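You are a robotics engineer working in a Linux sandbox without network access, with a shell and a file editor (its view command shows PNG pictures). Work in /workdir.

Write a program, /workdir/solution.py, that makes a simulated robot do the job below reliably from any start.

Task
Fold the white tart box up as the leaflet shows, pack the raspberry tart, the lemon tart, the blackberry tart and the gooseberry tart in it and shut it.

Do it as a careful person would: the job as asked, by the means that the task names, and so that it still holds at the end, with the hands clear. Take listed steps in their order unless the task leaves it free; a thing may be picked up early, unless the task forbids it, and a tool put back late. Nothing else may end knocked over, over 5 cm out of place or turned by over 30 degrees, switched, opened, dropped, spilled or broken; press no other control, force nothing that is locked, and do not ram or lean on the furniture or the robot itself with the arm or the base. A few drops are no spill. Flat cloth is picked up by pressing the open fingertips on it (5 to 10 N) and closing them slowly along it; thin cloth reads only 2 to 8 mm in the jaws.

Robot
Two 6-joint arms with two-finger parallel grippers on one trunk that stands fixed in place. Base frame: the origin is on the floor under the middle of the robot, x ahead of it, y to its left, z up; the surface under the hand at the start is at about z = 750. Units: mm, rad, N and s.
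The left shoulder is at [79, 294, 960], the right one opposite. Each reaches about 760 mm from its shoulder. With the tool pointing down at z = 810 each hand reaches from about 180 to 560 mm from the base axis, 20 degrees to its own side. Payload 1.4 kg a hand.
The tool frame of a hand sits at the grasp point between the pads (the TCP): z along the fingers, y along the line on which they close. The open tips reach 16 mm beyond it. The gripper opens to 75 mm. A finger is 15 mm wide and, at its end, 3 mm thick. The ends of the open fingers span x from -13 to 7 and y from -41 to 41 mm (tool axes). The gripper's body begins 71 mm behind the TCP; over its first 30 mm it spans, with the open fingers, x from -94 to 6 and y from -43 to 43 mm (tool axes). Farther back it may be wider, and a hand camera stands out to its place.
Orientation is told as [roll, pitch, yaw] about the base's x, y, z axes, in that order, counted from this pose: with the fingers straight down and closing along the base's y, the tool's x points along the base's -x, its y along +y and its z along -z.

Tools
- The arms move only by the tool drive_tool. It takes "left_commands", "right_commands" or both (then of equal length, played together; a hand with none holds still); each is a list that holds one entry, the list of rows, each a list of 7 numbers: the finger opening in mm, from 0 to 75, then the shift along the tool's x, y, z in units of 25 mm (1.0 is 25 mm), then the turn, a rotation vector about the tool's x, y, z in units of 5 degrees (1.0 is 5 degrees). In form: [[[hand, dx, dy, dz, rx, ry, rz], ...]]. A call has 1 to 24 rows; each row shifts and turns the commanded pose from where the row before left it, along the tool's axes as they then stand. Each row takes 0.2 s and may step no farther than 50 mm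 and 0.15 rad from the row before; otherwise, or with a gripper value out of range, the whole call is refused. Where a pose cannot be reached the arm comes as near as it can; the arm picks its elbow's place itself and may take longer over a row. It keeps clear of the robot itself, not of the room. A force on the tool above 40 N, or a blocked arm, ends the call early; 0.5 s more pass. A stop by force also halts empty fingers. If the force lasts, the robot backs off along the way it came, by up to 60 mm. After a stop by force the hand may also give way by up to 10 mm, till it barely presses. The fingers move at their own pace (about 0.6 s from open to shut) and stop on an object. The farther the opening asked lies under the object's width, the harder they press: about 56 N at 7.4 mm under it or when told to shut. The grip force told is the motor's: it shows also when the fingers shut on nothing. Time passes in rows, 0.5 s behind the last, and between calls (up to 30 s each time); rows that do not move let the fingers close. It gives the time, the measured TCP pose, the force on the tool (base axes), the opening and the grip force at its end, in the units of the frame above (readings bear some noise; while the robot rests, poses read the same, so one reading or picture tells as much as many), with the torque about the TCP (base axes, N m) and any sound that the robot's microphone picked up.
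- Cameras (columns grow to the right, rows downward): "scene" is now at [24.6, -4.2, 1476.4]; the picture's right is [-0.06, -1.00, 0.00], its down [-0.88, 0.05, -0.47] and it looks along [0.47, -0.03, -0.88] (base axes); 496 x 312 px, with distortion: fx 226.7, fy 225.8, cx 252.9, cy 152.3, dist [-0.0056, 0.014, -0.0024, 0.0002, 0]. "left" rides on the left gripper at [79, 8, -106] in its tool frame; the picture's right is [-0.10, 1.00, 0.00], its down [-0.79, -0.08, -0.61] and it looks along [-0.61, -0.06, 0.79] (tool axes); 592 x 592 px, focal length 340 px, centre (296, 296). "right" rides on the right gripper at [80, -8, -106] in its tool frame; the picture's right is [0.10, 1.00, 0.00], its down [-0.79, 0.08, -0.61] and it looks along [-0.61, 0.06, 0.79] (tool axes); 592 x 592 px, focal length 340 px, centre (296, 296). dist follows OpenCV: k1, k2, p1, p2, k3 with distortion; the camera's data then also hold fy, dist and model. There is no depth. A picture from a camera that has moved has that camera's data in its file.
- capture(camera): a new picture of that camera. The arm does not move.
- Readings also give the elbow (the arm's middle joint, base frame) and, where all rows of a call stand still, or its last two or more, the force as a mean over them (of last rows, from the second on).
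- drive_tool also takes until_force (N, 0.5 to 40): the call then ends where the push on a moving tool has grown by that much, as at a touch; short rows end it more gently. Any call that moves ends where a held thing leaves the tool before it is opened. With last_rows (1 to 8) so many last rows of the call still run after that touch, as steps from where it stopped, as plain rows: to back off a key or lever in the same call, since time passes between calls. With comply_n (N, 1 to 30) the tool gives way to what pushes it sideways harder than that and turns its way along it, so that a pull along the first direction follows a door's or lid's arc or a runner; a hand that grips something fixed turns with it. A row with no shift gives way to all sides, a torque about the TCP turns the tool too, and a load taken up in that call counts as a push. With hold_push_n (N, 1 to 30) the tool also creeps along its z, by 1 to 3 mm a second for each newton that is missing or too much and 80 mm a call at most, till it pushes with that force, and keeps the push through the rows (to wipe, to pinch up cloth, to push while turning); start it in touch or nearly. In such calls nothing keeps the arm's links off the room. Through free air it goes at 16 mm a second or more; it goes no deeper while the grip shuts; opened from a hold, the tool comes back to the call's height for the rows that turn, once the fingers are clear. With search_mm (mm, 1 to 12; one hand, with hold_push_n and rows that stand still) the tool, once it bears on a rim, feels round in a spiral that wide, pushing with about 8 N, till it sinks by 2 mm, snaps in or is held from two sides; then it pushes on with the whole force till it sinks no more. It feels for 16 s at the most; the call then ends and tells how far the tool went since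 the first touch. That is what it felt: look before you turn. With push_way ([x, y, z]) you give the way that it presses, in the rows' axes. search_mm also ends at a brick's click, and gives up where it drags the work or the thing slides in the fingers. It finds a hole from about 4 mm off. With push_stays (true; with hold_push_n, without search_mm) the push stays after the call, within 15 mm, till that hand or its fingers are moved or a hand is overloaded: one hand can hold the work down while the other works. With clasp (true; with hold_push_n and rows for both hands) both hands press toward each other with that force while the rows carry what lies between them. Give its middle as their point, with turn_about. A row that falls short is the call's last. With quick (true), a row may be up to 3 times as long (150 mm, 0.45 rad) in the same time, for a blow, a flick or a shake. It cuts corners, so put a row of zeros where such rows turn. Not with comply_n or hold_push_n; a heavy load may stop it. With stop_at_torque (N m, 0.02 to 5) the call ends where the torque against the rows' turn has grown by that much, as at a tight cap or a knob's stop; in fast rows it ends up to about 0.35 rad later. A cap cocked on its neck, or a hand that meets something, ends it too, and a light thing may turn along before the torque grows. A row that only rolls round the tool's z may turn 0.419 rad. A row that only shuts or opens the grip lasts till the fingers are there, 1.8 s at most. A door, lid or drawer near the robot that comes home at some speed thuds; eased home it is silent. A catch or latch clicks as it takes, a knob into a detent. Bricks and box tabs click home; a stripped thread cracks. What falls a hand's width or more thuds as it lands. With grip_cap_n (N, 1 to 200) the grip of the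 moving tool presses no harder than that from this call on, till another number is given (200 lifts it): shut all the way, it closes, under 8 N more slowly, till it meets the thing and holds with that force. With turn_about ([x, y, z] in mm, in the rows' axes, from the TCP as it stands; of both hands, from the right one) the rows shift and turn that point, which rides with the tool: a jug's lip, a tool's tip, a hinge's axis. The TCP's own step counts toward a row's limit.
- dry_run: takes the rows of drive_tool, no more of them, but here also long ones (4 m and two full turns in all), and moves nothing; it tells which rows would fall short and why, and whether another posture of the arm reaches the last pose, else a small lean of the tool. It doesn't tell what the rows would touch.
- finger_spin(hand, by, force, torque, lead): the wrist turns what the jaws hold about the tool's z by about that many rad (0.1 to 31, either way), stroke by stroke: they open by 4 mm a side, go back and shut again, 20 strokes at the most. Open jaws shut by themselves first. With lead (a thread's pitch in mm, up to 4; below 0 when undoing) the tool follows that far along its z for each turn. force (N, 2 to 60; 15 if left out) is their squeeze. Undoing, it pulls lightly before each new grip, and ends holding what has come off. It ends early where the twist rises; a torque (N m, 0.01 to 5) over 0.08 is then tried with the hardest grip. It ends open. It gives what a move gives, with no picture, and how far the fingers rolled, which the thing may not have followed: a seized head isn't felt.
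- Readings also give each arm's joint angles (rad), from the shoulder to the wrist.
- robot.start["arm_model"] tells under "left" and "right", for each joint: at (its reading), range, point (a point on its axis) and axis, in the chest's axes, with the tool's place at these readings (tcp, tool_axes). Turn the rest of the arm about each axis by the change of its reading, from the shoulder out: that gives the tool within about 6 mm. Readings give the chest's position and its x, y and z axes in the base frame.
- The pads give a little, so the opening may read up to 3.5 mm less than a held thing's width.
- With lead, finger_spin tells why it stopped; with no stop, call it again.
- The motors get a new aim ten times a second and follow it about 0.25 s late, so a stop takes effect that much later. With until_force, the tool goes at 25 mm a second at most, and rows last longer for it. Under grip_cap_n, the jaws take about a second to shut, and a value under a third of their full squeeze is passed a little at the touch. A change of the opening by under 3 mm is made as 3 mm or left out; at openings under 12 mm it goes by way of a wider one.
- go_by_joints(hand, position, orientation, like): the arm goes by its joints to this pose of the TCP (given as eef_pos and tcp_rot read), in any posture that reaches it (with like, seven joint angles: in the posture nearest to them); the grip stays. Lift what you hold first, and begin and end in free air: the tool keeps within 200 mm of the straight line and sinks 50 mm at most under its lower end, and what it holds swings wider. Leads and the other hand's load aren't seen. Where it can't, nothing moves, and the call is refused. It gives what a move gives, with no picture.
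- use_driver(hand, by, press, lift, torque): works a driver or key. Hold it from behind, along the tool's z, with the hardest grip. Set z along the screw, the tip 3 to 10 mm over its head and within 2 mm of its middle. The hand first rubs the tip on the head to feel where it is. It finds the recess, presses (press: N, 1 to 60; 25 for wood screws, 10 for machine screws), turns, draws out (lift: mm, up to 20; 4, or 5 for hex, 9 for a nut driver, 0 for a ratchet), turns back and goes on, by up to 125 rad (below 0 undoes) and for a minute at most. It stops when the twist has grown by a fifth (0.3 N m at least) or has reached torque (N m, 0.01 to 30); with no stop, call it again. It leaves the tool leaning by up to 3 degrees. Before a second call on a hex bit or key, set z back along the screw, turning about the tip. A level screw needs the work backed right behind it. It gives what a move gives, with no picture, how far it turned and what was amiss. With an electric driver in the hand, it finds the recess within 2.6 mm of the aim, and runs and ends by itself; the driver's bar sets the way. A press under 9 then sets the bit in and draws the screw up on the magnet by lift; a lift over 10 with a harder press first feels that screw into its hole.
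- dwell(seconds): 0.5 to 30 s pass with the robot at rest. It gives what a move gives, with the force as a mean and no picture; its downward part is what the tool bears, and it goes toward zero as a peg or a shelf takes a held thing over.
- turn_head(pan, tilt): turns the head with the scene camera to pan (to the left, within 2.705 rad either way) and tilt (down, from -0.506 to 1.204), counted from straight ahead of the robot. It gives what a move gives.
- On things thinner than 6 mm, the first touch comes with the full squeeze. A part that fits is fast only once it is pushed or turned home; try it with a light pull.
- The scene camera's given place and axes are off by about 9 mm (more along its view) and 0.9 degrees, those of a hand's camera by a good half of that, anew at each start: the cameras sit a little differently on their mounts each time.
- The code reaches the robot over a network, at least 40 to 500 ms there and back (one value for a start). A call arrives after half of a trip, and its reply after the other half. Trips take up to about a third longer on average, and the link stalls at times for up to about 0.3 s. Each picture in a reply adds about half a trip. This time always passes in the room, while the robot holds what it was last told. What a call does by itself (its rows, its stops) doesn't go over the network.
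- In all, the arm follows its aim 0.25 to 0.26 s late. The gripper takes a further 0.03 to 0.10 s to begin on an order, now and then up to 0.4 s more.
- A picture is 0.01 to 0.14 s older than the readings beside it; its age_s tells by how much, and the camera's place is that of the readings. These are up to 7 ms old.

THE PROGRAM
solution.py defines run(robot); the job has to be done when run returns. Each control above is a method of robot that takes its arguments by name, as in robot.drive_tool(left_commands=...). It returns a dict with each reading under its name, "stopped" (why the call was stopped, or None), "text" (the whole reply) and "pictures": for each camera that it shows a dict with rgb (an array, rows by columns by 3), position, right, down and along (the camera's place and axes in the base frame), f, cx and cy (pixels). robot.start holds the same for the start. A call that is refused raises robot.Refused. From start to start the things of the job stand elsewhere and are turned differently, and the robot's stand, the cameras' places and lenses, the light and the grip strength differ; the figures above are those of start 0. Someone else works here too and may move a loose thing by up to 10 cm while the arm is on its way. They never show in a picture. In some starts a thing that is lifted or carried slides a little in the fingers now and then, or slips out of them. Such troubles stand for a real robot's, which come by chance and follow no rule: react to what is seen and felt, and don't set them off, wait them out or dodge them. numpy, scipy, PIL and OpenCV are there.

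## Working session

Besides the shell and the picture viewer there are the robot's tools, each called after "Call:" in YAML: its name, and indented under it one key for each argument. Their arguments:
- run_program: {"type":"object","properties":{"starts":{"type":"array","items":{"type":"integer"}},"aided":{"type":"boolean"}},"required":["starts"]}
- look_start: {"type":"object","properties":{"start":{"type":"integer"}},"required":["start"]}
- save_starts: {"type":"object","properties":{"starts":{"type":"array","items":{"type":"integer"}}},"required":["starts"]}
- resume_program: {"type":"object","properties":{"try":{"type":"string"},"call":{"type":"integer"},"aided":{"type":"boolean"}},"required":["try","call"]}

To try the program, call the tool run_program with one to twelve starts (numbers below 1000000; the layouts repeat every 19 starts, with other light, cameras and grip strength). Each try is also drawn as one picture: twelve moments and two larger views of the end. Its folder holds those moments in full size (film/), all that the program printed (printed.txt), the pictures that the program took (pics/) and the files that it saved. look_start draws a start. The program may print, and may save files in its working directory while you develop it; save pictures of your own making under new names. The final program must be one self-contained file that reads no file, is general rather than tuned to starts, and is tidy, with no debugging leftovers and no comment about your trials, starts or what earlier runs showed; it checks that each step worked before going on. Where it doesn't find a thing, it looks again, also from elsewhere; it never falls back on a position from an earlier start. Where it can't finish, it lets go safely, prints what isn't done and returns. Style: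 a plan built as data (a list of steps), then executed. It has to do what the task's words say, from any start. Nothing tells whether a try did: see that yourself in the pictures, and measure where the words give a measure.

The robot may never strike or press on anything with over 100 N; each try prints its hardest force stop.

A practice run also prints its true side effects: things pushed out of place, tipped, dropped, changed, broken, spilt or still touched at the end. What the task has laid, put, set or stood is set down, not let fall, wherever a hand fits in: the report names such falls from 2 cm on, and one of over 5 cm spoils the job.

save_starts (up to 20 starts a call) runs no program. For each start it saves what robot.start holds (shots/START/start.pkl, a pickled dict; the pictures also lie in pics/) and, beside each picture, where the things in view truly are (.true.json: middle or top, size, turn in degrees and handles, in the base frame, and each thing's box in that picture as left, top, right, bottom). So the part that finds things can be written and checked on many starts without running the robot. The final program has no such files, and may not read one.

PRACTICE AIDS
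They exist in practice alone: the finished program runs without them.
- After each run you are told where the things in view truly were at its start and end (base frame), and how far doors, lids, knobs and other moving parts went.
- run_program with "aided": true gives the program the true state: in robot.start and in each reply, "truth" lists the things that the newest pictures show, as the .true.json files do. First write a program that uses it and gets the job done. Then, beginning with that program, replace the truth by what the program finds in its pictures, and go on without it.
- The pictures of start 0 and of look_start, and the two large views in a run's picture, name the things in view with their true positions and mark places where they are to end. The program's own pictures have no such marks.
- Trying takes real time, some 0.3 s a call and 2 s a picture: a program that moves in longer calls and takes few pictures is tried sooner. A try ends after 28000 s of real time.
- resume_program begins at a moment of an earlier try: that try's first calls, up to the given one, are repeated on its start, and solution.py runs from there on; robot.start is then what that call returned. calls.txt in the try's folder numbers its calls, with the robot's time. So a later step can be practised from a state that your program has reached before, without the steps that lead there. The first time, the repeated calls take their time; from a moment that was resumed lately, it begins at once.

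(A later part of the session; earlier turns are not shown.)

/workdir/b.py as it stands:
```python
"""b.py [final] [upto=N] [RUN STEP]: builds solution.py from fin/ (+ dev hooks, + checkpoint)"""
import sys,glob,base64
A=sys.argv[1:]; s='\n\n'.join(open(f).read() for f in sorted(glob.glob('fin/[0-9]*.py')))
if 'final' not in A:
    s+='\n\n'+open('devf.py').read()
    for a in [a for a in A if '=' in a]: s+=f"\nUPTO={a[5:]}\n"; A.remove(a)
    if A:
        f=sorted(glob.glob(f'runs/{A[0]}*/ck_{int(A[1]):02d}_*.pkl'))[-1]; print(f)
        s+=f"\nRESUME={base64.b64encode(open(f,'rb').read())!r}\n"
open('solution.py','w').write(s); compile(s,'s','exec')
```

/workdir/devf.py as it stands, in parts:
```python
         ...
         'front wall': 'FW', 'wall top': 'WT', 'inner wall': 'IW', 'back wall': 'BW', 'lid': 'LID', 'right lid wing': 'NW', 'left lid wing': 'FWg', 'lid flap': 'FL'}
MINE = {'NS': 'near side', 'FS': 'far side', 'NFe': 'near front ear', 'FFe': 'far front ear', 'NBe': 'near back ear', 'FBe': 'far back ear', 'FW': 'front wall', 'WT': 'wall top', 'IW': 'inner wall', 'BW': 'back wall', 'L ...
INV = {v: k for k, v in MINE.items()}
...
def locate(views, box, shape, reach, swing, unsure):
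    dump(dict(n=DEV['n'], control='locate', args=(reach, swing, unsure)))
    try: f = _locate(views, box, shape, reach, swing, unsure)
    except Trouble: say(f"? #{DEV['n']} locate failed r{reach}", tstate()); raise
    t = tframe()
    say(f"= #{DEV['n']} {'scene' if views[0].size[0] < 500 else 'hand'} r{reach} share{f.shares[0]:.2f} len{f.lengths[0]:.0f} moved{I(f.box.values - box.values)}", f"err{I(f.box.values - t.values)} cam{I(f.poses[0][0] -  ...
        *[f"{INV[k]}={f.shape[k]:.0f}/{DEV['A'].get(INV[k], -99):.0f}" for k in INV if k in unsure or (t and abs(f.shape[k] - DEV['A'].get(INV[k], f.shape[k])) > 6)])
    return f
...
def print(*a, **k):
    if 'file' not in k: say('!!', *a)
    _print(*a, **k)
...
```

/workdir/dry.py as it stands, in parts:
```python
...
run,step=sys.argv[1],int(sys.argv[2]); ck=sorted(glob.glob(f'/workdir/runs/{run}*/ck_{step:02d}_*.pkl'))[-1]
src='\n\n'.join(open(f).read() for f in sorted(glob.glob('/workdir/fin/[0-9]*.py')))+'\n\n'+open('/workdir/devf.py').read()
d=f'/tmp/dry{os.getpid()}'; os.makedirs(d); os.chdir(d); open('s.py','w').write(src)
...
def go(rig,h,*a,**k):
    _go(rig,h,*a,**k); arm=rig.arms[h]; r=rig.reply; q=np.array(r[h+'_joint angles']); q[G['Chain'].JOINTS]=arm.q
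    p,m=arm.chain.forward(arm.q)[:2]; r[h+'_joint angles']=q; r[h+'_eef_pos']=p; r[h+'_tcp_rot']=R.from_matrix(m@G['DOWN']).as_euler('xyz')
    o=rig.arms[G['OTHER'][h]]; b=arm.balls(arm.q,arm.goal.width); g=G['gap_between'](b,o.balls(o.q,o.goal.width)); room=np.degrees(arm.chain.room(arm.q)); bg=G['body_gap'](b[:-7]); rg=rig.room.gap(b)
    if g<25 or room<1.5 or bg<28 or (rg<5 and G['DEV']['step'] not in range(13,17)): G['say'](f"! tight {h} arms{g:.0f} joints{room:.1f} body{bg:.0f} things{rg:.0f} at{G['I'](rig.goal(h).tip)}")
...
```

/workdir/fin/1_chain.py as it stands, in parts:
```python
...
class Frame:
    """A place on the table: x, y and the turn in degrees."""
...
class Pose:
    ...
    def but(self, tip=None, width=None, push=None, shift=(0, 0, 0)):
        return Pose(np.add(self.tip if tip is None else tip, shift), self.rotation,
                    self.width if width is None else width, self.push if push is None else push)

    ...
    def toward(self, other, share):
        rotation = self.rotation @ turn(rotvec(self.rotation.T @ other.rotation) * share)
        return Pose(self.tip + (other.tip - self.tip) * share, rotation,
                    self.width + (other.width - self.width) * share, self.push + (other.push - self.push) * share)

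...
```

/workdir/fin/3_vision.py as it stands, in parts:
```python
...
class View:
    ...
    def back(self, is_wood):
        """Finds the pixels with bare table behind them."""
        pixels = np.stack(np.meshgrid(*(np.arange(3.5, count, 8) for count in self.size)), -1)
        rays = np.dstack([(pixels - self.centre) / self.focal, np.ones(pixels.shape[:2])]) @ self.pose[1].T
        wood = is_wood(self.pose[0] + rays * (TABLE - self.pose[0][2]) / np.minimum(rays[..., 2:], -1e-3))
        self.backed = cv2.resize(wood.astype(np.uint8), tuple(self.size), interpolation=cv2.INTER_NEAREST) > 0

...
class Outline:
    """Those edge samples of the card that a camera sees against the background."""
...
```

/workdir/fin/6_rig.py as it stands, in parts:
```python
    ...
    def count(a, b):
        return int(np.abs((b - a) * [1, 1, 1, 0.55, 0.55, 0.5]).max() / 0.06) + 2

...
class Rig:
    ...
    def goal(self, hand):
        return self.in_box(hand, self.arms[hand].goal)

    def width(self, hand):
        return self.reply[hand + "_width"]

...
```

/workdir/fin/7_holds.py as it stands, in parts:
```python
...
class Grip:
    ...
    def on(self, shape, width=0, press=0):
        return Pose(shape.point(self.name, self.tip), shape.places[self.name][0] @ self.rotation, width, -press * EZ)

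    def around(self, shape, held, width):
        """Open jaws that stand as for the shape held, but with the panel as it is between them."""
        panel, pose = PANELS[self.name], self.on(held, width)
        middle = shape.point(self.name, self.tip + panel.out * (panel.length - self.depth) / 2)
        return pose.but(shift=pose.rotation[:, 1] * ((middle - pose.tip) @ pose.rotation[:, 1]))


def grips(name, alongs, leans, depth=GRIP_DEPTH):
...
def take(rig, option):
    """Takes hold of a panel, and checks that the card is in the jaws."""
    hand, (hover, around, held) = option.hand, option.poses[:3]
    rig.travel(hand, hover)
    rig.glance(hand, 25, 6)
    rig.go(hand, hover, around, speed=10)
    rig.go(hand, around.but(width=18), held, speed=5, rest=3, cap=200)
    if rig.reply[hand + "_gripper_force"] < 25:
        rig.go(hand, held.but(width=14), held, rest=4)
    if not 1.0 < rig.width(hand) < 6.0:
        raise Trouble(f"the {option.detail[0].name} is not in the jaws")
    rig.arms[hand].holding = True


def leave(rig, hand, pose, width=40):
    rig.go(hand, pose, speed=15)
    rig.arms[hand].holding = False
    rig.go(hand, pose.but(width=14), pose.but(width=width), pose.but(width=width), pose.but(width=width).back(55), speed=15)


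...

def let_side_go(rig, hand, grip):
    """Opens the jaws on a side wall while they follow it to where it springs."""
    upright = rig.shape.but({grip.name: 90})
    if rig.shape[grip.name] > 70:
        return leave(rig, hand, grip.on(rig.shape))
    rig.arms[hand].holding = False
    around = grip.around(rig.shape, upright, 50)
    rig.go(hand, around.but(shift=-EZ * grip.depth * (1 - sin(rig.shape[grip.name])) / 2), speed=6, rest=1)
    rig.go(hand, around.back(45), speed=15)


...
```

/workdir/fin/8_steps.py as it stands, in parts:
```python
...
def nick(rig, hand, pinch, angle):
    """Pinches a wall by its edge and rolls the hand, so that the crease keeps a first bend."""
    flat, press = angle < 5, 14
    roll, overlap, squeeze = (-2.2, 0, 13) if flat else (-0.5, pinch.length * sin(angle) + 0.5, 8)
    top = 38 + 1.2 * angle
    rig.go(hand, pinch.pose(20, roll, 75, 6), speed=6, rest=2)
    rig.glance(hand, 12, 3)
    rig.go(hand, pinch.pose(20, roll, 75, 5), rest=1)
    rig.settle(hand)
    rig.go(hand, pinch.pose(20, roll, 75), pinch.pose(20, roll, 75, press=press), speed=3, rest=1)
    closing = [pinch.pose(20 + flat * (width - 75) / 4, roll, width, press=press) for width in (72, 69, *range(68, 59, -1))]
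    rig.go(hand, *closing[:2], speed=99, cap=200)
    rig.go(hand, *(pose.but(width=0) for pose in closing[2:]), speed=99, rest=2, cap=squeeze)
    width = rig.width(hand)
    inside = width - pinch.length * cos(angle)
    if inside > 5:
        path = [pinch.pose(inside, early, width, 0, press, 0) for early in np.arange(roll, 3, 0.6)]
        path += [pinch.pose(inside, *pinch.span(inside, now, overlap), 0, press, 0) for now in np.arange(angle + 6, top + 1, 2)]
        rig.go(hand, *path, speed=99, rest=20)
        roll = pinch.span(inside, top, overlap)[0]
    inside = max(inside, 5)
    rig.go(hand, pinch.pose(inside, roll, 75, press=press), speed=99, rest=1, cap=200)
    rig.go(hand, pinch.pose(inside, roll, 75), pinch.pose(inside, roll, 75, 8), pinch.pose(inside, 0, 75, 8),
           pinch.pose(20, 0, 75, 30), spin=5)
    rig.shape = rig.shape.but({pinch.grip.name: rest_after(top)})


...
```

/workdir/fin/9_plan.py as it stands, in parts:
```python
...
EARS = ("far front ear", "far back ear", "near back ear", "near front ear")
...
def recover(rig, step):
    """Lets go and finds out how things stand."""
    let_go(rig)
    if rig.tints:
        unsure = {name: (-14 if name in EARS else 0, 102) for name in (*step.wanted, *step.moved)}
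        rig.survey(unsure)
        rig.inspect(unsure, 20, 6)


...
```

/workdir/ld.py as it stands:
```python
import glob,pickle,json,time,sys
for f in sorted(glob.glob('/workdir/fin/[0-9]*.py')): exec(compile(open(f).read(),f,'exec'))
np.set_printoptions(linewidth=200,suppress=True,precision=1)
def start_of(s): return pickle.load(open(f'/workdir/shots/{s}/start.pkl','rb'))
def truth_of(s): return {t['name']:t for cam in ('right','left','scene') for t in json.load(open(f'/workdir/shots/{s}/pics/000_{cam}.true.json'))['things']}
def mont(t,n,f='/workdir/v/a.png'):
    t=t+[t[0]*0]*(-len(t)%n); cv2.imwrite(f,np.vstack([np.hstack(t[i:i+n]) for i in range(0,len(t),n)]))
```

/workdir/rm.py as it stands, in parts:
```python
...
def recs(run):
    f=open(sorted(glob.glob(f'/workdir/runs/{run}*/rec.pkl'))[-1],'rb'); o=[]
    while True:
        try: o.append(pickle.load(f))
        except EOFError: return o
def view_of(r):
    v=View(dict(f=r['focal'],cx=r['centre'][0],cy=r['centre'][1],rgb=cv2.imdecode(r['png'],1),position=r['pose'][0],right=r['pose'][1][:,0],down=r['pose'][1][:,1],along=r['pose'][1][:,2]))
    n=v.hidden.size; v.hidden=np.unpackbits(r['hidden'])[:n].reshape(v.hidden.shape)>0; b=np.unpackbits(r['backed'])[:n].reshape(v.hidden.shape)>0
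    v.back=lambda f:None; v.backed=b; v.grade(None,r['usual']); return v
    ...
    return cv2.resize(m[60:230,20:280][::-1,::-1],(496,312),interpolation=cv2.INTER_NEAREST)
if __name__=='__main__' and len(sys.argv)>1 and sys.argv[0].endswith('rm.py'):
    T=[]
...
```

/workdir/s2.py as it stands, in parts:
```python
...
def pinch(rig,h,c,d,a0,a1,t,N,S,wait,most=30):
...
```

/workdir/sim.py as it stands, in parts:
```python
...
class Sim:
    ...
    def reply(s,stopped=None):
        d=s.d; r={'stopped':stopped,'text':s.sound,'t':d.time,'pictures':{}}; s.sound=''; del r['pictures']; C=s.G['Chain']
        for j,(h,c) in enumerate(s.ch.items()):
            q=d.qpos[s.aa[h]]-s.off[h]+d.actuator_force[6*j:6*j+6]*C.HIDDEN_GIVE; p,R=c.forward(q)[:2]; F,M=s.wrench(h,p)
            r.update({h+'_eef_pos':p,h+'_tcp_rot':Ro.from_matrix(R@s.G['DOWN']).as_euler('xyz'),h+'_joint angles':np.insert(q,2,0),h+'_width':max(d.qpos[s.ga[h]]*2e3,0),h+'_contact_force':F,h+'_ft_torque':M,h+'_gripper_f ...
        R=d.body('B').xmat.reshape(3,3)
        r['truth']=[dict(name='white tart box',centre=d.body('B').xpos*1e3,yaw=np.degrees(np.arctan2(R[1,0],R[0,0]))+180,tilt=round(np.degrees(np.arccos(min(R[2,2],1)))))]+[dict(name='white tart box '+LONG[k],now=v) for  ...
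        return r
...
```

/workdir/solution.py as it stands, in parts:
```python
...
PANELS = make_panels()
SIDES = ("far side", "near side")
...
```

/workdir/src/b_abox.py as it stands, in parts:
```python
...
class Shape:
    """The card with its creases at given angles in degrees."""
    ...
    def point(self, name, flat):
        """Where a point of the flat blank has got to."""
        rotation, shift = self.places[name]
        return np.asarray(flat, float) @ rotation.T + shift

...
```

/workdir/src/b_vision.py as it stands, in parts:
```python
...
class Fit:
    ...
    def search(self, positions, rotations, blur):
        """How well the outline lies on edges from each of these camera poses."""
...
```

View /workdir/v/a.png

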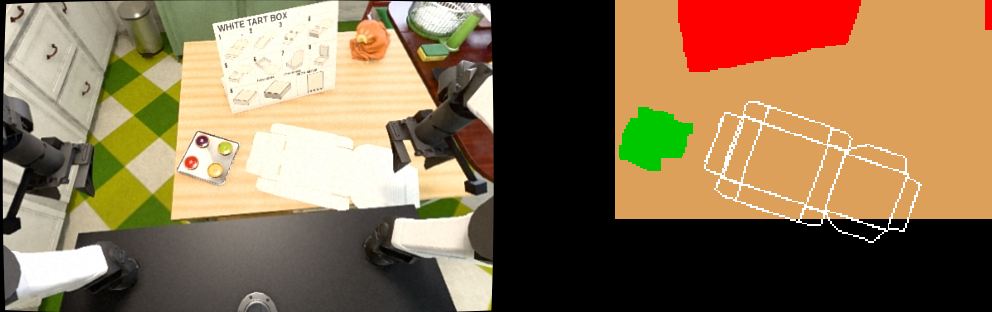

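Call:
resume_program:
  try: "085_start14"
  call: 34
  aided: true

```text
start 14: the program ran to its end; ended at 615 s after 224 calls; force stops 2, the hardest at 48 N; side effects: none; picture: runs/086_start14/film.png
truly, at the start (base frame, mm): white tart box middle [350.0, -206.0, 751.0], turned 161.0 degrees; raspberry tart middle [378.0, 179.0, 763.0], turned -114.0 degrees; white tart box inside top [349.0, -208.0, 753.0], turned 161.0 degrees; lemon tart middle [343.0, 100.0, 763.0], turned -114.0 degrees; blackberry tart middle [456.0, 145.0, 763.0], turned -114.0 degrees; gooseberry tart middle [422.0, 66.0, 763.0], turned -114.0 degrees; small baking sheet middle [400.0, 123.0, 755.0], turned -114.0 degrees; white tart box right front ear middle [284.0, -59.0, 751.0], turned to -0.0 degrees (shut 90.0, open 0.0); white tart box right side middle [245.0, -170.0, 751.0], turned to 0.0 degrees (shut 90.0, open 0.0); white tart box front wall middle [388.0, -96.0, 751.0], turned to -0.0 degrees (shut 90.0, open 0.0); white tart box wall top middle [397.0, -70.0, 751.0], turned to -0.0 degrees (shut 90.0, open 0.0); white tart box inner wall middle [406.0, -44.0, 751.0], turned to 0.0 degrees (shut 90.0, open 0.0); white tart box right back ear middle [207.0, -279.0, 751.0], turned to 0.0 degrees (shut 90.0, open 0.0); white tart box left front ear middle [493.0, -131.0, 751.0], turned to -0.0 degrees (shut 90.0, open 0.0); white tart box left side middle [455.0, -242.0, 751.0], turned to 0.0 degrees (shut 90.0, open 0.0); white tart box back wall middle [312.0, -316.0, 751.0], turned to -0.0 degrees (shut 90.0, open 0.0)
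truly, at the end (base frame, mm): white tart box middle [391.0, -259.0, 752.0], turned -180.0 degrees; raspberry tart middle [377.0, 183.0, 763.0], turned -112.0 degrees; white tart box inside top [391.0, -260.0, 753.0], turned -180.0 degrees; lemon tart middle [344.0, 103.0, 763.0], turned -112.0 degrees; blackberry tart middle [456.0, 150.0, 763.0], turned -112.0 degrees; gooseberry tart middle [424.0, 71.0, 763.0], turned -112.0 degrees; white tart box right back ear middle [331.0, -351.0, 777.0], turned to 81.0 degrees (shut 90.0, open 0.0); white tart box right lid wing middle [290.0, -490.0, 752.0], turned to 0.1 degrees (shut 90.0, open 0.0); white tart box right side middle [303.0, -259.0, 776.0], turned to 88.7 degrees (shut 90.0, open 0.0); white tart box back wall middle [391.0, -375.0, 752.0], turned to -0.1 degrees (shut 90.0, open 0.0); white tart box lid middle [391.0, -486.0, 751.0], turned to 0.1 degrees (shut 90.0, open 0.0); white tart box left back ear middle [451.0, -352.0, 776.0], turned to 77.7 degrees (shut 90.0, open 0.0); white tart box right front ear middle [332.0, -166.0, 777.0], turned to 80.2 degrees (shut 90.0, open 0.0); white tart box lid flap middle [392.0, -592.0, 752.0], turned to 0.0 degrees (shut 90.0, open 0.0); white tart box left side middle [477.0, -258.0, 776.0], turned to 89.5 degrees (shut 90.0, open 0.0); white tart box left lid wing middle [492.0, -489.0, 752.0], turned to 0.2 degrees (shut 90.0, open 0.0)
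truly, parts that move: white tart box right front ear turns from 90 (shut) to 0 (open) degrees: -0 at the start, -32.2 to 139.2 on the way, 80.2 at the end; white tart box right side turns from 90 (shut) to 0 (open) degrees: 0 at the start, 0 to 149.3 on the way, 88.7 at the end; white tart box front wall turns from 90 (shut) to 0 (open) degrees: -0 at the start, -0.6 to 0.8 on the way, 0 at the end; white tart box wall top turns from 90 (shut) to 0 (open) degrees: -0 at the start, -0.1 to 0.3 on the way, -0.1 at the end; white tart box inner wall turns from 90 (shut) to 0 (open) degrees: 0 at the start, 0 to 0.4 on the way, 0.1 at the end; white tart box right back ear turns from 90 (shut) to 0 (open) degrees: 0 at the start, -32.7 to 140.1 on the way, 81 at the end; white tart box left front ear turns from 90 (shut) to 0 (open) degrees: -0 at the start, -42.3 to 135.2 on the way, 78.8 at the end; white tart box left side turns from 90 (shut) to 0 (open) degrees: 0 at the start, 0 to 151.7 on the way, 89.5 at the end
stand one side up: the far side is not in the jaws
stand one side up: stopped in row 7 (right hand): the force on the tool passed its limit at 48 N (the readings are from after the stop); the commanded pose is now the measured one
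stand the other side up: stopped in row 2 (right hand): the force on the tool passed its limit at 40 N (the readings are from after the stop); the commanded pose is now the measured one
stand the other side up: the near side is not in the jaws
The box is folded, packed and shut.
```

```bash
cd /workdir; ./L 086 '^ #.* g\[' 80
```

```text
--- 086_start14
= #52 hand r12 share0.95 len236 moved[0,1,0] err[4,0,0] cam[0,0,0]
= #64 hand r45 share1.00 len804 moved[-2,0,0] err[2,0,-1] cam[0,0,1] FS=28/28
* choose right comfort59 cost-28 far side al0 lean0 f1 
= #66 hand r25 share0.99 len396 moved[1,0,0] err[3,0,0] cam[0,0,1]
 #71 dwell B[348,-207,-20] FS88
= #75 hand r45 share1.00 len348 moved[-17,3,1] err[4,-1,-1] cam[0,0,-1] FS=53/50
* best_place [339,-205,-19]->[339,-205,-19] hint(385, -230, -10) worth[20] space0 
= #77 hand r25 share0.99 len428 moved[-1,-1,0] err[3,-2,0] cam[0,0,1]
!! stand one side up: the far side is not in the jaws
= #83 scene r140 share1.00 len972 moved[-20,4,1] err[1,-1,0] cam[0,0,0] NS=-0/0 FS=58/50
= #85 hand r20 share0.89 len356 moved[-1,0,0] err[0,0,-1] cam[0,0,2] NS=1/0 FS=46/50
* best_place [317,-201,-18]->[385,-230,-10] hint(385, -230, -10) worth[20] space68 
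= #88 hand r25 share0.97 len444 moved[-1,0,0] err[-1,0,0] cam[0,0,1]
* take_side_to right comfort45 cost0 far side al0 lean0 f1 
!#92 stopped in row 7 (right hand): the force on the tool passed its limit at 48 N (the readings are from after the
!! stand one side up: stopped in row 7 (right hand): the force on the tool passed its limit at 48 N (the readings are from after the stop); the commanded pose is now the 
= #97 scene r140 share1.00 len980 moved[-52,9,-1] err[0,0,0] cam[0,0,-1] NS=-1/0 FS=61/53
= #99 hand r20 share0.89 len436 moved[0,-1,-1] err[0,-1,0] cam[0,0,2] NS=1/0 FS=51/53
* best_place [333,-222,-11]->[333,-222,-11] hint(385, -230, -10) worth[20] space9 
= #102 hand r25 share0.99 len448 moved[0,-1,1] err[0,-2,0] cam[0,0,2]
* take_side_to right comfort33 cost0 far side al0 lean0 f1 
 #107 dwell B[340,-224,-11] FBe-43 FFe-42 FS152
= #112 hand r45 share0.91 len688 moved[11,-4,0] err[1,-4,-1] cam[0,0,-2] FS=94/90 FFe=-14/-20
== 3 stand the other side up #112 t253 B[344,-222,-11] FBe-21 FFe-20 FS90
* best_place [345,-226,-12]->[385,-225,-10] hint(385, -225, -10) worth[20] space63 
* choose right comfort65 cost0 far side al0 lean0 f1 
= #114 hand r25 share0.72 len296 moved[-3,6,0] err[-3,2,-1] cam[0,0,0] FFe=-14/-20
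= #120 hand r40 share0.70 len284 moved[-3,-2,0] err[1,-2,0] cam[0,0,-1] FFe=-14/-20
* choose right comfort42 cost-0 near side al0 lean0 f-1 
= #122 hand r25 share0.99 len328 moved[2,1,0] err[3,-1,0] cam[0,0,-2] FFe=-14/-20
= #124 hand r12 share0.89 len216 moved[0,0,0] err[2,-1,0] cam[0,0,0] FFe=-14/-20
= #136 hand r45 share1.00 len440 moved[-1,1,1] err[5,-4,0] cam[0,0,-4] NS=12/12 FFe=-14/-20
* best_place [382,-225,-10]->[382,-225,-10] hint(385, -225, -10) worth[20] space62 
* choose right comfort42 cost-12 near side al0 lean0 f-1 
= #138 hand r25 share0.93 len260 moved[-1,1,0] err[4,-3,0] cam[0,0,-2] FFe=-14/-20
= #140 hand r12 share0.82 len180 moved[-1,2,0] err[4,-1,0] cam[0,0,0] FFe=-14/-20
!#148 stopped in row 2 (right hand): the force on the tool passed its limit at 40 N (the readings are from after the
!! stand the other side up: stopped in row 2 (right hand): the force on the tool passed its limit at 40 N (the readings are from after the stop); the commanded pose is no
= #153 scene r140 share0.95 len1132 moved[10,-2,-2] err[1,0,-1] cam[0,0,-1] NS=16/15 FS=98/89 FFe=-14/-20
= #155 hand r20 share0.88 len388 moved[1,-3,0] err[2,-3,0] cam[0,0,1] NS=17/15 FS=97/89 FFe=-14/-20
* best_place [392,-227,-11]->[392,-227,-11] hint(385, -225, -10) worth[20] space63 
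* choose right comfort39 cost-17 near side al0 lean0 f-1 
= #157 hand r25 share0.98 len260 moved[1,0,0] err[3,-3,0] cam[0,0,-2] FS=97/89 FFe=-14/-20
 #162 dwell B[392,-225,-11] FBe-21 FFe-20 FS89 NS87
= #166 hand r45 share0.98 len336 moved[28,-11,-3] err[3,-3,0] cam[0,0,-1] NS=51/47 FS=97/89
* best_place [421,-238,-15]->[375,-190,-20] hint(360, -215, -20) worth[18] space15 
= #168 hand r25 share0.93 len564 moved[0,3,0] err[2,0,0] cam[0,0,0] FS=97/89
!! stand the other side up: the near side is not in the jaws
!#171  right hand out of reach, approached as far as the arm can: row 1 (row 1: the arm can't take that pose from this posture; short by 0.0 mm and 0.052 rad)
= #174 scene r140 share0.95 len1000 moved[20,-1,-2] err[-2,-1,-1] cam[0,0,-1] NS=52/50 FS=98/89
= #176 hand r20 share0.95 len532 moved[5,-4,0] err[3,-4,-1] cam[0,0,-3] NS=52/50 FS=95/89
* best_place [445,-239,-17]->[375,-190,-20] hint(360, -215, -20) worth[18] space15 
= #179 hand r25 share0.98 len600 moved[-1,1,0] err[2,-4,-1] cam[0,0,0] FS=95/89
* take_side_to right comfort22 cost2 near side al0 lean-40 f-1 
 #185 dwell B[373,-172,-18] FBe-21 FFe-16 FS88 NBe-33 NFe-32 NS149
= #190 hand r45 share0.95 len668 moved[-1,16,3] err[3,-6,0] cam[0,0,0] NS=92/88
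== 4 turn the four ears in #190 t437 B[371,-168,-17] FBe-21 FFe-16 FS88 NBe-15 NFe-15 NS88
* best_place [374,-174,-17]->[390,-260,0] hint(390, -260, 0) worth[20,20,20,20,20] space92 
* choose right comfort79 cost0 near side al0 lean0 f-1 
= #192 hand r25 share0.72 len392 moved[0,3,0] err[3,-3,0] cam[0,0,-1]
= #198 hand r40 share0.71 len400 moved[0,2,0] err[2,-2,0] cam[0,0,-1]
* choose right comfort22 cost0 far front ear al8 lean90 f-1 
* beside left comfort18 cost2 z[64,-37,-67] x[-50,-87,0] at[-55,174,4] gap79 
= #204 hand r25 share0.88 len708 moved[0,-1,0] err[2,-3,0] cam[0,0,-1]
 #209 dwell B[392,-255,1] FBe-21 FFe135 FS91 NBe-15 NFe-15 NS88
* choose right comfort49 cost0 far back ear al-8 lean-90 f1 
* beside left comfort18 cost-6 z[64,-37,-67] x[-50,-87,0] at[-55,174,4] gap199 
= #214 hand r25 share0.90 len580 moved[0,3,2] err[-2,-1,1] cam[0,0,-2]
 #219 dwell B[390,-256,0] FBe132 FFe79 FS90 NBe-15 NFe-15 NS88
* choose right comfort80 cost0 near back ear al8 lean90 f1 
* beside left comfort45 cost0 z[-25,-43,-87] x[-87,50,0] at[0,174,4] gap145 
= #230 hand r25 share1.00 len500 moved[2,-2,-2] err[2,-2,0] cam[0,0,-1]
 #235 dwell B[385,-257,-1] FBe78 FFe79 FS90 NBe140 NFe-15 NS90
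* choose right comfort75 cost0 near front ear al-8 lean-90 f-1 
* beside left comfort14 cost2 z[-19,-72,-67] x[-97,26,0] at[55,174,4] gap57 
= #245 hand r25 share0.87 len300 moved[4,-3,0] err[8,-4,1] cam[0,0,-1]
 #250 dwell B[390,-258,0] FBe78 FFe79 FS90 NBe81 NFe139 NS89
= #257 hand r45 share0.99 len484 moved[-3,0,0] err[2,-2,0] cam[0,0,0] NFe=82/80 FFe=80/79 NBe=82/81 FBe=82/78
!! The box is folded, packed and shut.
== end #258 t615 B[391,-259,0] FBe78 FFe79 FS90 NBe81 NFe80 NS89
```

```bash
cd /workdir; grep -E '^ #' runs/086*/log.txt | awk '{n=substr($2,1)+0; s=substr($1,2)+0; if ((s>=50&&s<=110)||(s>=137&&s<=186)) print}' | sed -E 's/ FBe-21 FFe-(20|16)//; s/\.[0-9] G/ G/' | cut -c1-120
```

```text
 #51 r g[104,0,9] e[0,0,-1] w74 G0 F[-5,-3,2] B[353,-208,-19] FS13
 #53 r g[104,0,8] e[3,3,-1] w74 G0 F[-4,-2,2] B[353,-208,-19] FS13
 #54 r g[104,0,8] e[-2,-1,-3] w74 G0 F[5,2,-2] B[353,-208,-19] FS13
 #55 r g[104,0,8] e[-2,-1,-3] w74 G0 F[5,3,-2] B[353,-208,-19] FS13
 #56 r g[104,0,3] e[-4,-2,1] w74 G0 F[4,3,24] B[353,-208,-19] FS13
 #57 r g[101,0,3] e[-2,0,2] w69 G3 F[4,1,24] B[353,-208,-19] FS13
 #58 r g[96,0,3] e[2,-1,2] w69 G10 F[5,1,23] B[353,-208,-19] FS15
 #60 r g[93,0,17] e[-1,-2,1] w61 G7 F[0,0,24] B[353,-208,-19] FS55
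 #61 r g[98,0,20] e[1,-3,3] w74 G0 F[-2,0,23] B[353,-208,-19] FS28
 #62 r g[104,0,33] e[0,1,-2] w74 G0 F[0,-1,-3] B[353,-208,-19] FS28
 #63 r g[-36,-137,34] e[-1,-1,-1] w74 G0 F[2,0,-1] B[353,-208,-19] FS28
 #65 r g[104,0,33] e[1,3,0] w74 G0 F[-4,-3,1] B[353,-208,-19] FS28
 #67 r g[103,0,4] e[0,-2,1] w74 G0 F[5,4,9] B[353,-208,-19] FS28
 #68 r g[109,0,4] e[-3,-3,1] w47 G0 F[-6,-2,2] B[351,-207,-19] FS29
 #70 r g[89,0,29] e[-4,-3,-1] w2 G18 F[4,3,2] B[348,-207,-20] FS87
 #71 dwell B[348,-207,-20] FS88
 #72 r g[112,0,27] e[-1,1,-1] w50 G0 F[-6,-3,1] B[335,-204,-18] FS50
 #73 r g[112,0,76] e[1,0,-3] w50 G0 F[0,1,-2] B[335,-204,-18] FS50
 #74 r g[112,-119,86] e[-2,0,-1] w74 G0 F[4,2,0] B[335,-204,-18] FS50
 #76 r g[110,0,84] e[2,1,-2] w55 G0 F[-4,-4,1] B[335,-204,-18] FS50
 #78 r g[110,0,30] e[0,0,-1] w55 G0 F[0,0,1] B[335,-204,-18] FS50
 #79 r g[86,0,30] e[10,1,6] w6 G25 F[3,3,15] B[334,-204,-18] FS73
 #80 r g[86,0,30] e[4,0,1] w60 G0 F[-4,-4,1] B[317,-201,-17] FS50
 #81 r g[86,0,100] e[2,-1,-3] w60 G0 F[2,0,-3] B[317,-201,-17] FS50
 #82 r g[-42,-218,180] e[-2,-2,-3] w74 G0 F[3,-1,2] B[317,-201,-17] FS50
 #84 l g[0,158,34] e[-2,3,1] w74 G0 F[-6,2,1] B[317,-201,-17] FS50
 #86 l g[-264,547,180] e[-2,0,1] w74 G0 F[2,2,1] B[317,-201,-17] FS50
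 #87 r g[113,0,84] e[-1,0,-2] w55 G0 F[-5,-3,0] B[317,-201,-17] FS50
 #89 r g[113,0,30] e[-2,0,-2] w55 G0 F[0,0,2] B[317,-201,-17] FS50
 #90 r g[86,0,30] e[0,-2,7] w2 G53 F[-3,0,18] B[314,-200,-16] FS91
 #91 r g[160,4,30] e[-36,-9,7] w2 G54 F[-10,-1,16] B[339,-220,-11] FS81
 #92 r g[42,-5,37] e[0,0,0] w1 G53 F[-4,-1,13] B[344,-221,-12] FS98
 #93 r g[42,-5,37] e[-4,-2,-4] w59 G0 F[0,1,2] B[334,-221,-11] FS53
 #94 r g[36,-4,106] e[-2,-2,-6] w59 G0 F[2,0,-2] B[333,-221,-11] FS53
 #96 r g[-123,-194,180] e[1,0,0] w74 G0 F[4,1,0] B[333,-221,-11] FS53
 #98 l g[0,158,34] e[-4,0,2] w74 G0 F[-6,4,0] B[333,-221,-11] FS53
 #100 l g[-225,589,180] e[0,0,0] w74 G0 F[3,2,1] B[333,-221,-11] FS53
 #101 r g[111,0,84] e[1,3,2] w55 G0 F[-1,-1,1] B[333,-221,-11] FS53
 #103 r g[111,0,30] e[1,2,1] w55 G0 F[0,1,2] B[333,-221,-11] FS53
 #104 r g[86,0,30] e[1,2,8] w2 G53 F[-1,0,16] B[333,-221,-11] FS91
 #105 r g[86,0,30] e[2,1,8] w1 G53 F[-3,-2,15] B[333,-221,-11] FS91
 #106 r g[62,0,16] e[7,0,9] w4 G52 F[0,3,13] B[340,-224,-11] FBe-11 FFe-11 FS143
 #107 dwell B[340,-224,-11] FBe-43 FFe-42 FS152
 #108 r g[87,0,29] e[14,1,9] w1 G53 F[0,-1,17] B[347,-222,-12] FS92
 #109 r g[87,0,29] e[13,1,8] w1 G52 F[0,3,15] B[347,-222,-12] FS92
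 #110 r g[89,0,84] e[2,2,0] w39 G0 F[0,1,-2] B[344,-222,-11] FS90
 #137 r g[-104,0,33] e[2,0,0] w74 G0 F[-3,-1,0] B[377,-221,-10] FS89 NS12
 #139 r g[-104,0,9] e[3,2,2] w74 G0 F[0,-1,2] B[377,-221,-10] FS89 NS12
 #141 r g[-104,0,8] e[3,2,2] w74 G0 F[-2,-2,2] B[377,-221,-10] FS89 NS12
 #142 r g[-104,0,8] e[1,0,1] w74 G0 F[4,1,-2] B[377,-221,-10] FS89 NS12
 #143 r g[-104,0,3] e[2,1,0] w74 G0 F[-5,-2,16] B[377,-221,-10] FS89 NS12
 #144 r g[-101,0,3] e[1,1,0] w68 G0 F[-4,2,12] B[377,-221,-10] FS89 NS12
 #145 r g[-96,0,3] e[-3,1,1] w66 G6 F[-7,1,17] B[377,-221,-10] FS89 NS14
 #147 r g[-95,0,18] e[-1,3,0] w44 G11 F[-7,-1,16] B[389,-224,-11] FS89 NS38
 #148 r g[-107,3,24] e[0,0,0] w69 G0 F[-1,-1,3] B[389,-224,-11] FS89 NS15
 #149 r g[-107,3,24] e[-2,0,2] w74 G0 F[-4,-2,3] B[389,-224,-11] FS89 NS15
 #150 r g[-84,2,88] e[4,0,-5] w74 G0 F[0,1,-3] B[390,-224,-11] FS89 NS15
 #152 r g[-118,-202,180] e[0,0,-2] w74 G0 F[3,-1,1] B[390,-224,-11] FS89 NS15
 #154 r g[-119,-68,86] e[-1,-1,-1] w74 G0 F[-1,-1,1] B[390,-224,-11] FS89 NS15
 #156 r g[-104,0,33] e[1,1,-1] w74 G0 F[-3,-3,2] B[390,-224,-11] FS89 NS15
 #158 r g[-107,0,4] e[1,-1,-1] w74 G0 F[-1,-1,3] B[390,-224,-11] FS89 NS15
 #159 r g[-112,0,4] e[3,-1,-2] w49 G0 F[2,0,0] B[393,-225,-11] FS89 NS15
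 #161 r g[-89,0,39] e[3,-4,1] w2 G53 F[-3,-2,1] B[392,-225,-11] FS89 NS87
 #162 dwell B[392,-225,-11] FS89 NS87
 #163 r g[-115,0,36] e[2,-3,-2] w50 G0 F[4,2,-2] B[418,-235,-15] FS89 NS47
 #164 r g[-115,0,86] e[4,-1,-1] w50 G0 F[0,-1,-3] B[418,-235,-15] FS89 NS47
 #165 r g[-162,69,86] e[1,-2,0] w74 G0 F[0,-3,1] B[418,-235,-15] FS89 NS47
 #167 r g[-111,-35,72] e[-1,-2,-1] w55 G0 F[4,1,-1] B[418,-235,-15] FS89 NS47
 #169 r g[-111,0,30] e[-2,-1,-1] w55 G0 F[1,-1,3] B[418,-235,-15] FS89 NS47
 #170 r g[-86,0,30] e[-8,5,7] w7 G30 F[-7,-6,24] B[428,-232,-16] FS89 NS67
 #171 r g[-90,8,40] e[0,0,0] w14 G0 F[0,0,2] B[442,-235,-16] FS89 NS51
 #173 r g[-141,-209,180] e[2,2,0] w74 G0 F[0,1,-3] B[442,-235,-16] FS89 NS50
 #175 r g[-69,119,86] e[-1,0,0] w74 G0 F[-4,-4,0] B[442,-235,-16] FS89 NS50
 #178 r g[-110,-35,72] e[-2,-2,0] w55 G0 F[4,1,-1] B[442,-235,-16] FS89 NS50
 #180 r g[-110,0,30] e[-1,-2,-1] w55 G0 F[0,-1,3] B[442,-235,-16] FS89 NS50
 #181 r g[-87,0,30] e[2,7,5] w3 G7 F[-4,-2,10] B[449,-233,-18] FS89 NS87
 #182 r g[-87,0,30] e[17,7,10] w2 G53 F[0,-7,19] B[466,-238,-17] FS89 NS85
 #183 r g[-167,32,30] e[23,10,10] w1 G53 F[4,-2,7] B[407,-185,-19] FS89 NS82
 #184 r g[-62,0,16] e[7,15,12] w3 G53 F[1,2,14] B[377,-171,-19] FS89 NBe-10 NFe-9 NS143
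 #185 dwell B[373,-172,-18] FS88 NBe-33 NFe-32 NS149
 #186 r g[-87,0,29] e[-12,15,10] w1 G54 F[-1,-9,26] B[365,-164,-17] FS88 NBe-15 NFe-15 NS92
```

```bash
cd /workdir; cat > ov.py <<'E'
"""ov.py RUN n,n,.. [size]: recorded views with the true card (green) and the refitted one (red)"""
exec(open('/workdir/rm.py').read().split("if __name__")[0])
MINE = {'NS': 'near side', 'FS': 'far side', 'NFe': 'near front ear', 'FFe': 'far front ear', 'NBe': 'near back ear', 'FBe': 'far back ear', 'FW': 'front wall', 'WT': 'wall top', 'IW': 'inner wall', 'BW': 'back wall', 'LID': 'lid', 'NW': 'near wing', 'FWg': 'far wing', 'FL': 'flap'}
def truth(r): b=r['B']; return Frame(b['centre'][0],b['centre'][1],b['yaw']%360-180),Shape({MINE[k]:v for k,v in r['A'].items()})
def cases(run):
    R=recs(run); L={r['n']:r['args'] for r in R if r['control']=='locate'}
    return [(r,L.get(r['n'])) for r in R if r['control']=='view']
def refit(r,args): 
    v=view_of(r); return v,locate([v],Frame(*r['box']),Shape(r['angles']),*args)
def draw(v,items,size=400,crop=True):
    im=np.ascontiguousarray(v.rgb[...,::-1]); k=4 if v.size[0]<500 else 2; im=cv2.resize(im,None,fx=k,fy=k,interpolation=cv2.INTER_CUBIC); P=[]
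    for box,shape,pose,c in items:
        o=Outline(v,pose,box,shape)
        for p in o.pixels: cv2.circle(im,tuple(np.round((p+.5)*k-.5).astype(int).tolist()),1,c,-1); P.append((p+.5)*k)
    if crop and P:
        P=np.array(P); c=(P.min(0)+P.max(0))/2; s=(P.max(0)-P.min(0)).max()+40; im=cv2.getRectSubPix(im,(int(s),int(s)),tuple(c.tolist()))
    return cv2.resize(im,(size,size),interpolation=cv2.INTER_AREA)
if sys.argv[0].endswith('ov.py'):
    ns=[int(x) for x in sys.argv[2].split(',')]; T=[]; size=int(sys.argv[3]) if len(sys.argv)>3 else 450
    for r,args in cases(sys.argv[1]):
        if r['n'] in ns:
            v=view_of(r); it=[(*truth(r),v.pose,(0,160,0))] if r['B'] else []
            try: f=refit(r,args)[1]; it.append((f.box,f.shape,f.poses[0],(0,0,255)))
            except Exception as e: print(r['n'],repr(e)); it.append((Frame(*r['box']),Shape(r['angles']),v.pose,(255,0,0)))
            T.append(draw(v,it,size,'full' not in sys.argv))
    mont(T,min(len(T),3 if len(T)!=4 else 2))
E
python3 ov.py 086 153,155,112,85 500
```

```text
(no output)
```

View /workdir/v/a.png

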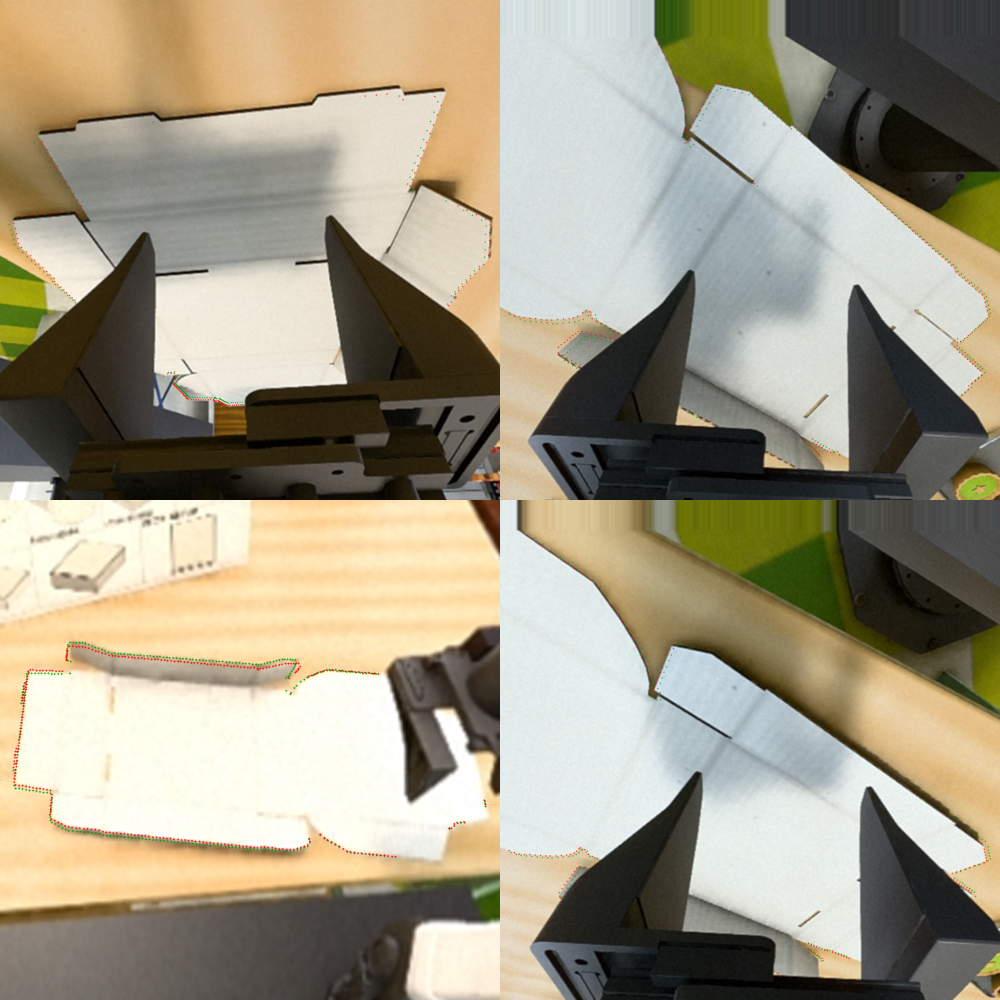

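```bash
cd /workdir; cat > ed.py <<'E'
import glob
def rep(a,b):
    fs=[f for f in glob.glob('/workdir/fin/[0-9]*.py') if a in open(f).read()]
    assert len(fs)==1 and open(fs[0]).read().count(a)==1,(len(fs),a[:70])
    s=open(fs[0]).read(); open(fs[0],'w').write(s.replace(a,b))
def redef(name,text):
    """replaces a top-level def/class or a method (name='    def x')"""
    import re
    ind=len(name)-len(name.lstrip()); pat=re.compile(r'^'+re.escape(name)+r'\b.*?(?=^\n+^ {0,%d}\S|\Z)'%ind,re.S|re.M)
    fs=[f for f in glob.glob('/workdir/fin/[0-9]*.py') if pat.search(open(f).read())]; assert len(fs)==1,(name,fs)
    s=open(fs[0]).read(); assert len(pat.findall(s))==1,name
    open(fs[0],'w').write(pat.sub(lambda m:text.strip('\n')+'\n',s))
E
python3 - <<'E'
from ed import *
redef('    def around','''
    def around(self, shape, held, width):
        """Open jaws that stand as for the shape held, but with the panel as it is between them."""
        panel = PANELS[self.name]
        middle = self.tip + panel.out * (panel.length - self.depth) / 2
        return self.on(held, width).but(shift=shape.point(self.name, middle) - held.point(self.name, middle))
''')
rep('''    rig.go(hand, around.but(width=18), held, speed=5, rest=3, cap=200)
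''','''    rig.go(hand, around.but(width=20), around.but(width=20), around.toward(held, 0.3).but(width=14),
           around.toward(held, 0.6).but(width=0), held, speed=8, rest=4, cap=200)
''')
redef('def let_side_go','''
def let_side_go(rig, hand, grip):
    """Opens the jaws on a side wall while they follow it to where it springs."""
    if rig.shape[grip.name] > 70:
        return leave(rig, hand, grip.on(rig.shape))
    rig.arms[hand].holding = False
    held, around = rig.goal(hand), grip.around(rig.shape, rig.shape.but({grip.name: 90}), 50)
    rig.go(hand, *(held.toward(around, share).but(width=width) for share, width in ((0.3, 0), (0.6, 6), (0.9, 10), (1, 14))),
           around, around, around.back(45), speed=15)
''')
rep('''    rig.go(hand, pinch.pose(20, roll, 75), pinch.pose(20, roll, 75, press=press), speed=3, rest=1)
''','''    rig.go(hand, pinch.pose(20, roll, 75), pinch.pose(20, roll, 75, press=press), speed=3, rest=2)
    press += np.clip(0.6 * (22 - rig.reply[hand + "_contact_force"][2]), -4, 6)
''')
rep('''    inside = max(inside, 5)
    rig.go(hand, pinch.pose(inside, roll, 75, press=press), speed=99, rest=1, cap=200)
    rig.go(hand, pinch.pose(inside, roll, 75), pinch.pose(inside, roll, 75, 8), pinch.pose(inside, 0, 75, 8),
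''','''    inside = max(inside, 5)
    opening = np.linspace(rig.width(hand), 75, 5)[1:]
    rig.go(hand, *(pinch.pose(inside, roll, width, press=8) for width in opening), speed=99, cap=200)
    rig.go(hand, pinch.pose(inside, roll, 75), pinch.pose(inside, roll, 75, 8), pinch.pose(inside, 0, 75, 8),
''')
rep('''        unsure = {name: (-14 if name in EARS else 0, 102) for name in (*step.wanted, *step.moved)}
''','''        names = [name for name in (*step.wanted, *step.moved) if name not in SIDES or rig.shape[name] < 80]
        unsure = {name: (-22 if name in EARS else 0, 102) for name in names}
''')
E
grep -n "def around" -A8 fin/7_holds.py; python3 b.py upto=8 085 2
```

```text
20:    def around(self, shape, held, width):
21-        """Open jaws that stand as for the shape held, but with the panel as it is between them."""
22-        panel = PANELS[self.name]
23-        middle = self.tip + panel.out * (panel.length - self.depth) / 2
24-        return self.on(held, width).but(shift=shape.point(self.name, middle) - held.point(self.name, middle))
25-
26-
27-def grips(name, alongs, leans, depth=GRIP_DEPTH):
28-    return [Grip(name, along, depth, lean, flip) for along, lean, flip in product(alongs, leans, (1, -1))]
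runs/085_start14/ck_02_34.pkl
```

Call:
resume_program:
  try: "085_start14"
  call: 34
  aided: true

```text
start 14: the program ran to its end; ended at 1050 s after 402 calls; force stops 0; side effects: none; picture: runs/087_start14/film.png
truly, at the start (base frame, mm): white tart box middle [350.0, -206.0, 751.0], turned 161.0 degrees; raspberry tart middle [378.0, 179.0, 763.0], turned -114.0 degrees; white tart box inside top [349.0, -208.0, 753.0], turned 161.0 degrees; lemon tart middle [343.0, 100.0, 763.0], turned -114.0 degrees; blackberry tart middle [456.0, 145.0, 763.0], turned -114.0 degrees; gooseberry tart middle [422.0, 66.0, 763.0], turned -114.0 degrees; small baking sheet middle [400.0, 123.0, 755.0], turned -114.0 degrees; white tart box right front ear middle [284.0, -59.0, 751.0], turned to -0.0 degrees (shut 90.0, open 0.0); white tart box right side middle [245.0, -170.0, 751.0], turned to 0.0 degrees (shut 90.0, open 0.0); white tart box front wall middle [388.0, -96.0, 751.0], turned to -0.0 degrees (shut 90.0, open 0.0); white tart box wall top middle [397.0, -70.0, 751.0], turned to -0.0 degrees (shut 90.0, open 0.0); white tart box inner wall middle [406.0, -44.0, 751.0], turned to 0.0 degrees (shut 90.0, open 0.0); white tart box right back ear middle [207.0, -279.0, 751.0], turned to 0.0 degrees (shut 90.0, open 0.0); white tart box left front ear middle [493.0, -131.0, 751.0], turned to -0.0 degrees (shut 90.0, open 0.0); white tart box left side middle [455.0, -242.0, 751.0], turned to 0.0 degrees (shut 90.0, open 0.0); white tart box back wall middle [312.0, -316.0, 751.0], turned to -0.0 degrees (shut 90.0, open 0.0)
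truly, at the end (base frame, mm): white tart box middle [384.0, -156.0, 752.0], turned 169.0 degrees; raspberry tart middle [378.0, 179.0, 763.0], turned -114.0 degrees; white tart box inside top [383.0, -158.0, 753.0], turned 169.0 degrees; lemon tart middle [343.0, 100.0, 763.0], turned -114.0 degrees; blackberry tart middle [456.0, 145.0, 763.0], turned -114.0 degrees; gooseberry tart middle [422.0, 66.0, 763.0], turned -114.0 degrees; white tart box right lid wing middle [239.0, -362.0, 752.0], turned to 0.6 degrees (shut 90.0, open 0.0); white tart box lid middle [339.0, -379.0, 752.0], turned to -0.0 degrees (shut 90.0, open 0.0); white tart box lid flap middle [318.0, -484.0, 752.0], turned to 0.0 degrees (shut 90.0, open 0.0); white tart box right back ear middle [307.0, -236.0, 776.0], turned to 80.6 degrees (shut 90.0, open 0.0); white tart box back wall middle [361.0, -270.0, 752.0], turned to 0.0 degrees (shut 90.0, open 0.0); white tart box left lid wing middle [437.0, -402.0, 752.0], turned to 0.2 degrees (shut 90.0, open 0.0); white tart box left back ear middle [424.0, -262.0, 776.0], turned to 73.7 degrees (shut 90.0, open 0.0); white tart box right side middle [299.0, -139.0, 776.0], turned to 89.9 degrees (shut 90.0, open 0.0); white tart box left side middle [469.0, -173.0, 776.0], turned to 89.9 degrees (shut 90.0, open 0.0); small baking sheet middle [400.0, 123.0, 755.0], turned -114.0 degrees
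truly, parts that move: white tart box right front ear turns from 90 (shut) to 0 (open) degrees: -0 at the start, -29.8 to 137.5 on the way, 89.6 at the end; white tart box right side turns from 90 (shut) to 0 (open) degrees: 0 at the start, 0 to 148.7 on the way, 89.9 at the end; white tart box front wall turns from 90 (shut) to 0 (open) degrees: -0 at the start, -1.6 to 90.9 on the way, 89.5 at the end; white tart box wall top turns from 90 (shut) to 0 (open) degrees: -0 at the start, -0.2 to 98.4 on the way, 81.1 at the end; white tart box inner wall turns from 90 (shut) to 0 (open) degrees: 0 at the start, 0 to 111.5 on the way, 98 at the end; white tart box right back ear turns from 90 (shut) to 0 (open) degrees: 0 at the start, -30.4 to 139.8 on the way, 80.6 at the end; white tart box left front ear turns from 90 (shut) to 0 (open) degrees: -0 at the start, -29.7 to 139.2 on the way, 89.6 at the end; white tart box left side turns from 90 (shut) to 0 (open) degrees: 0 at the start, 0 to 148.7 on the way, 89.9 at the end
stand one side up: the far side is not in the jaws
stand one side up: the far side is not in the jaws
stand one side up: the far side is not in the jaws
lock the inner wall: the tabs have not clicked
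lock the inner wall: the tabs have not clicked
lock the inner wall: the tabs have not clicked
lock the inner wall: the tabs have not clicked
Not done: lock the inner wall; raise the back wall
```

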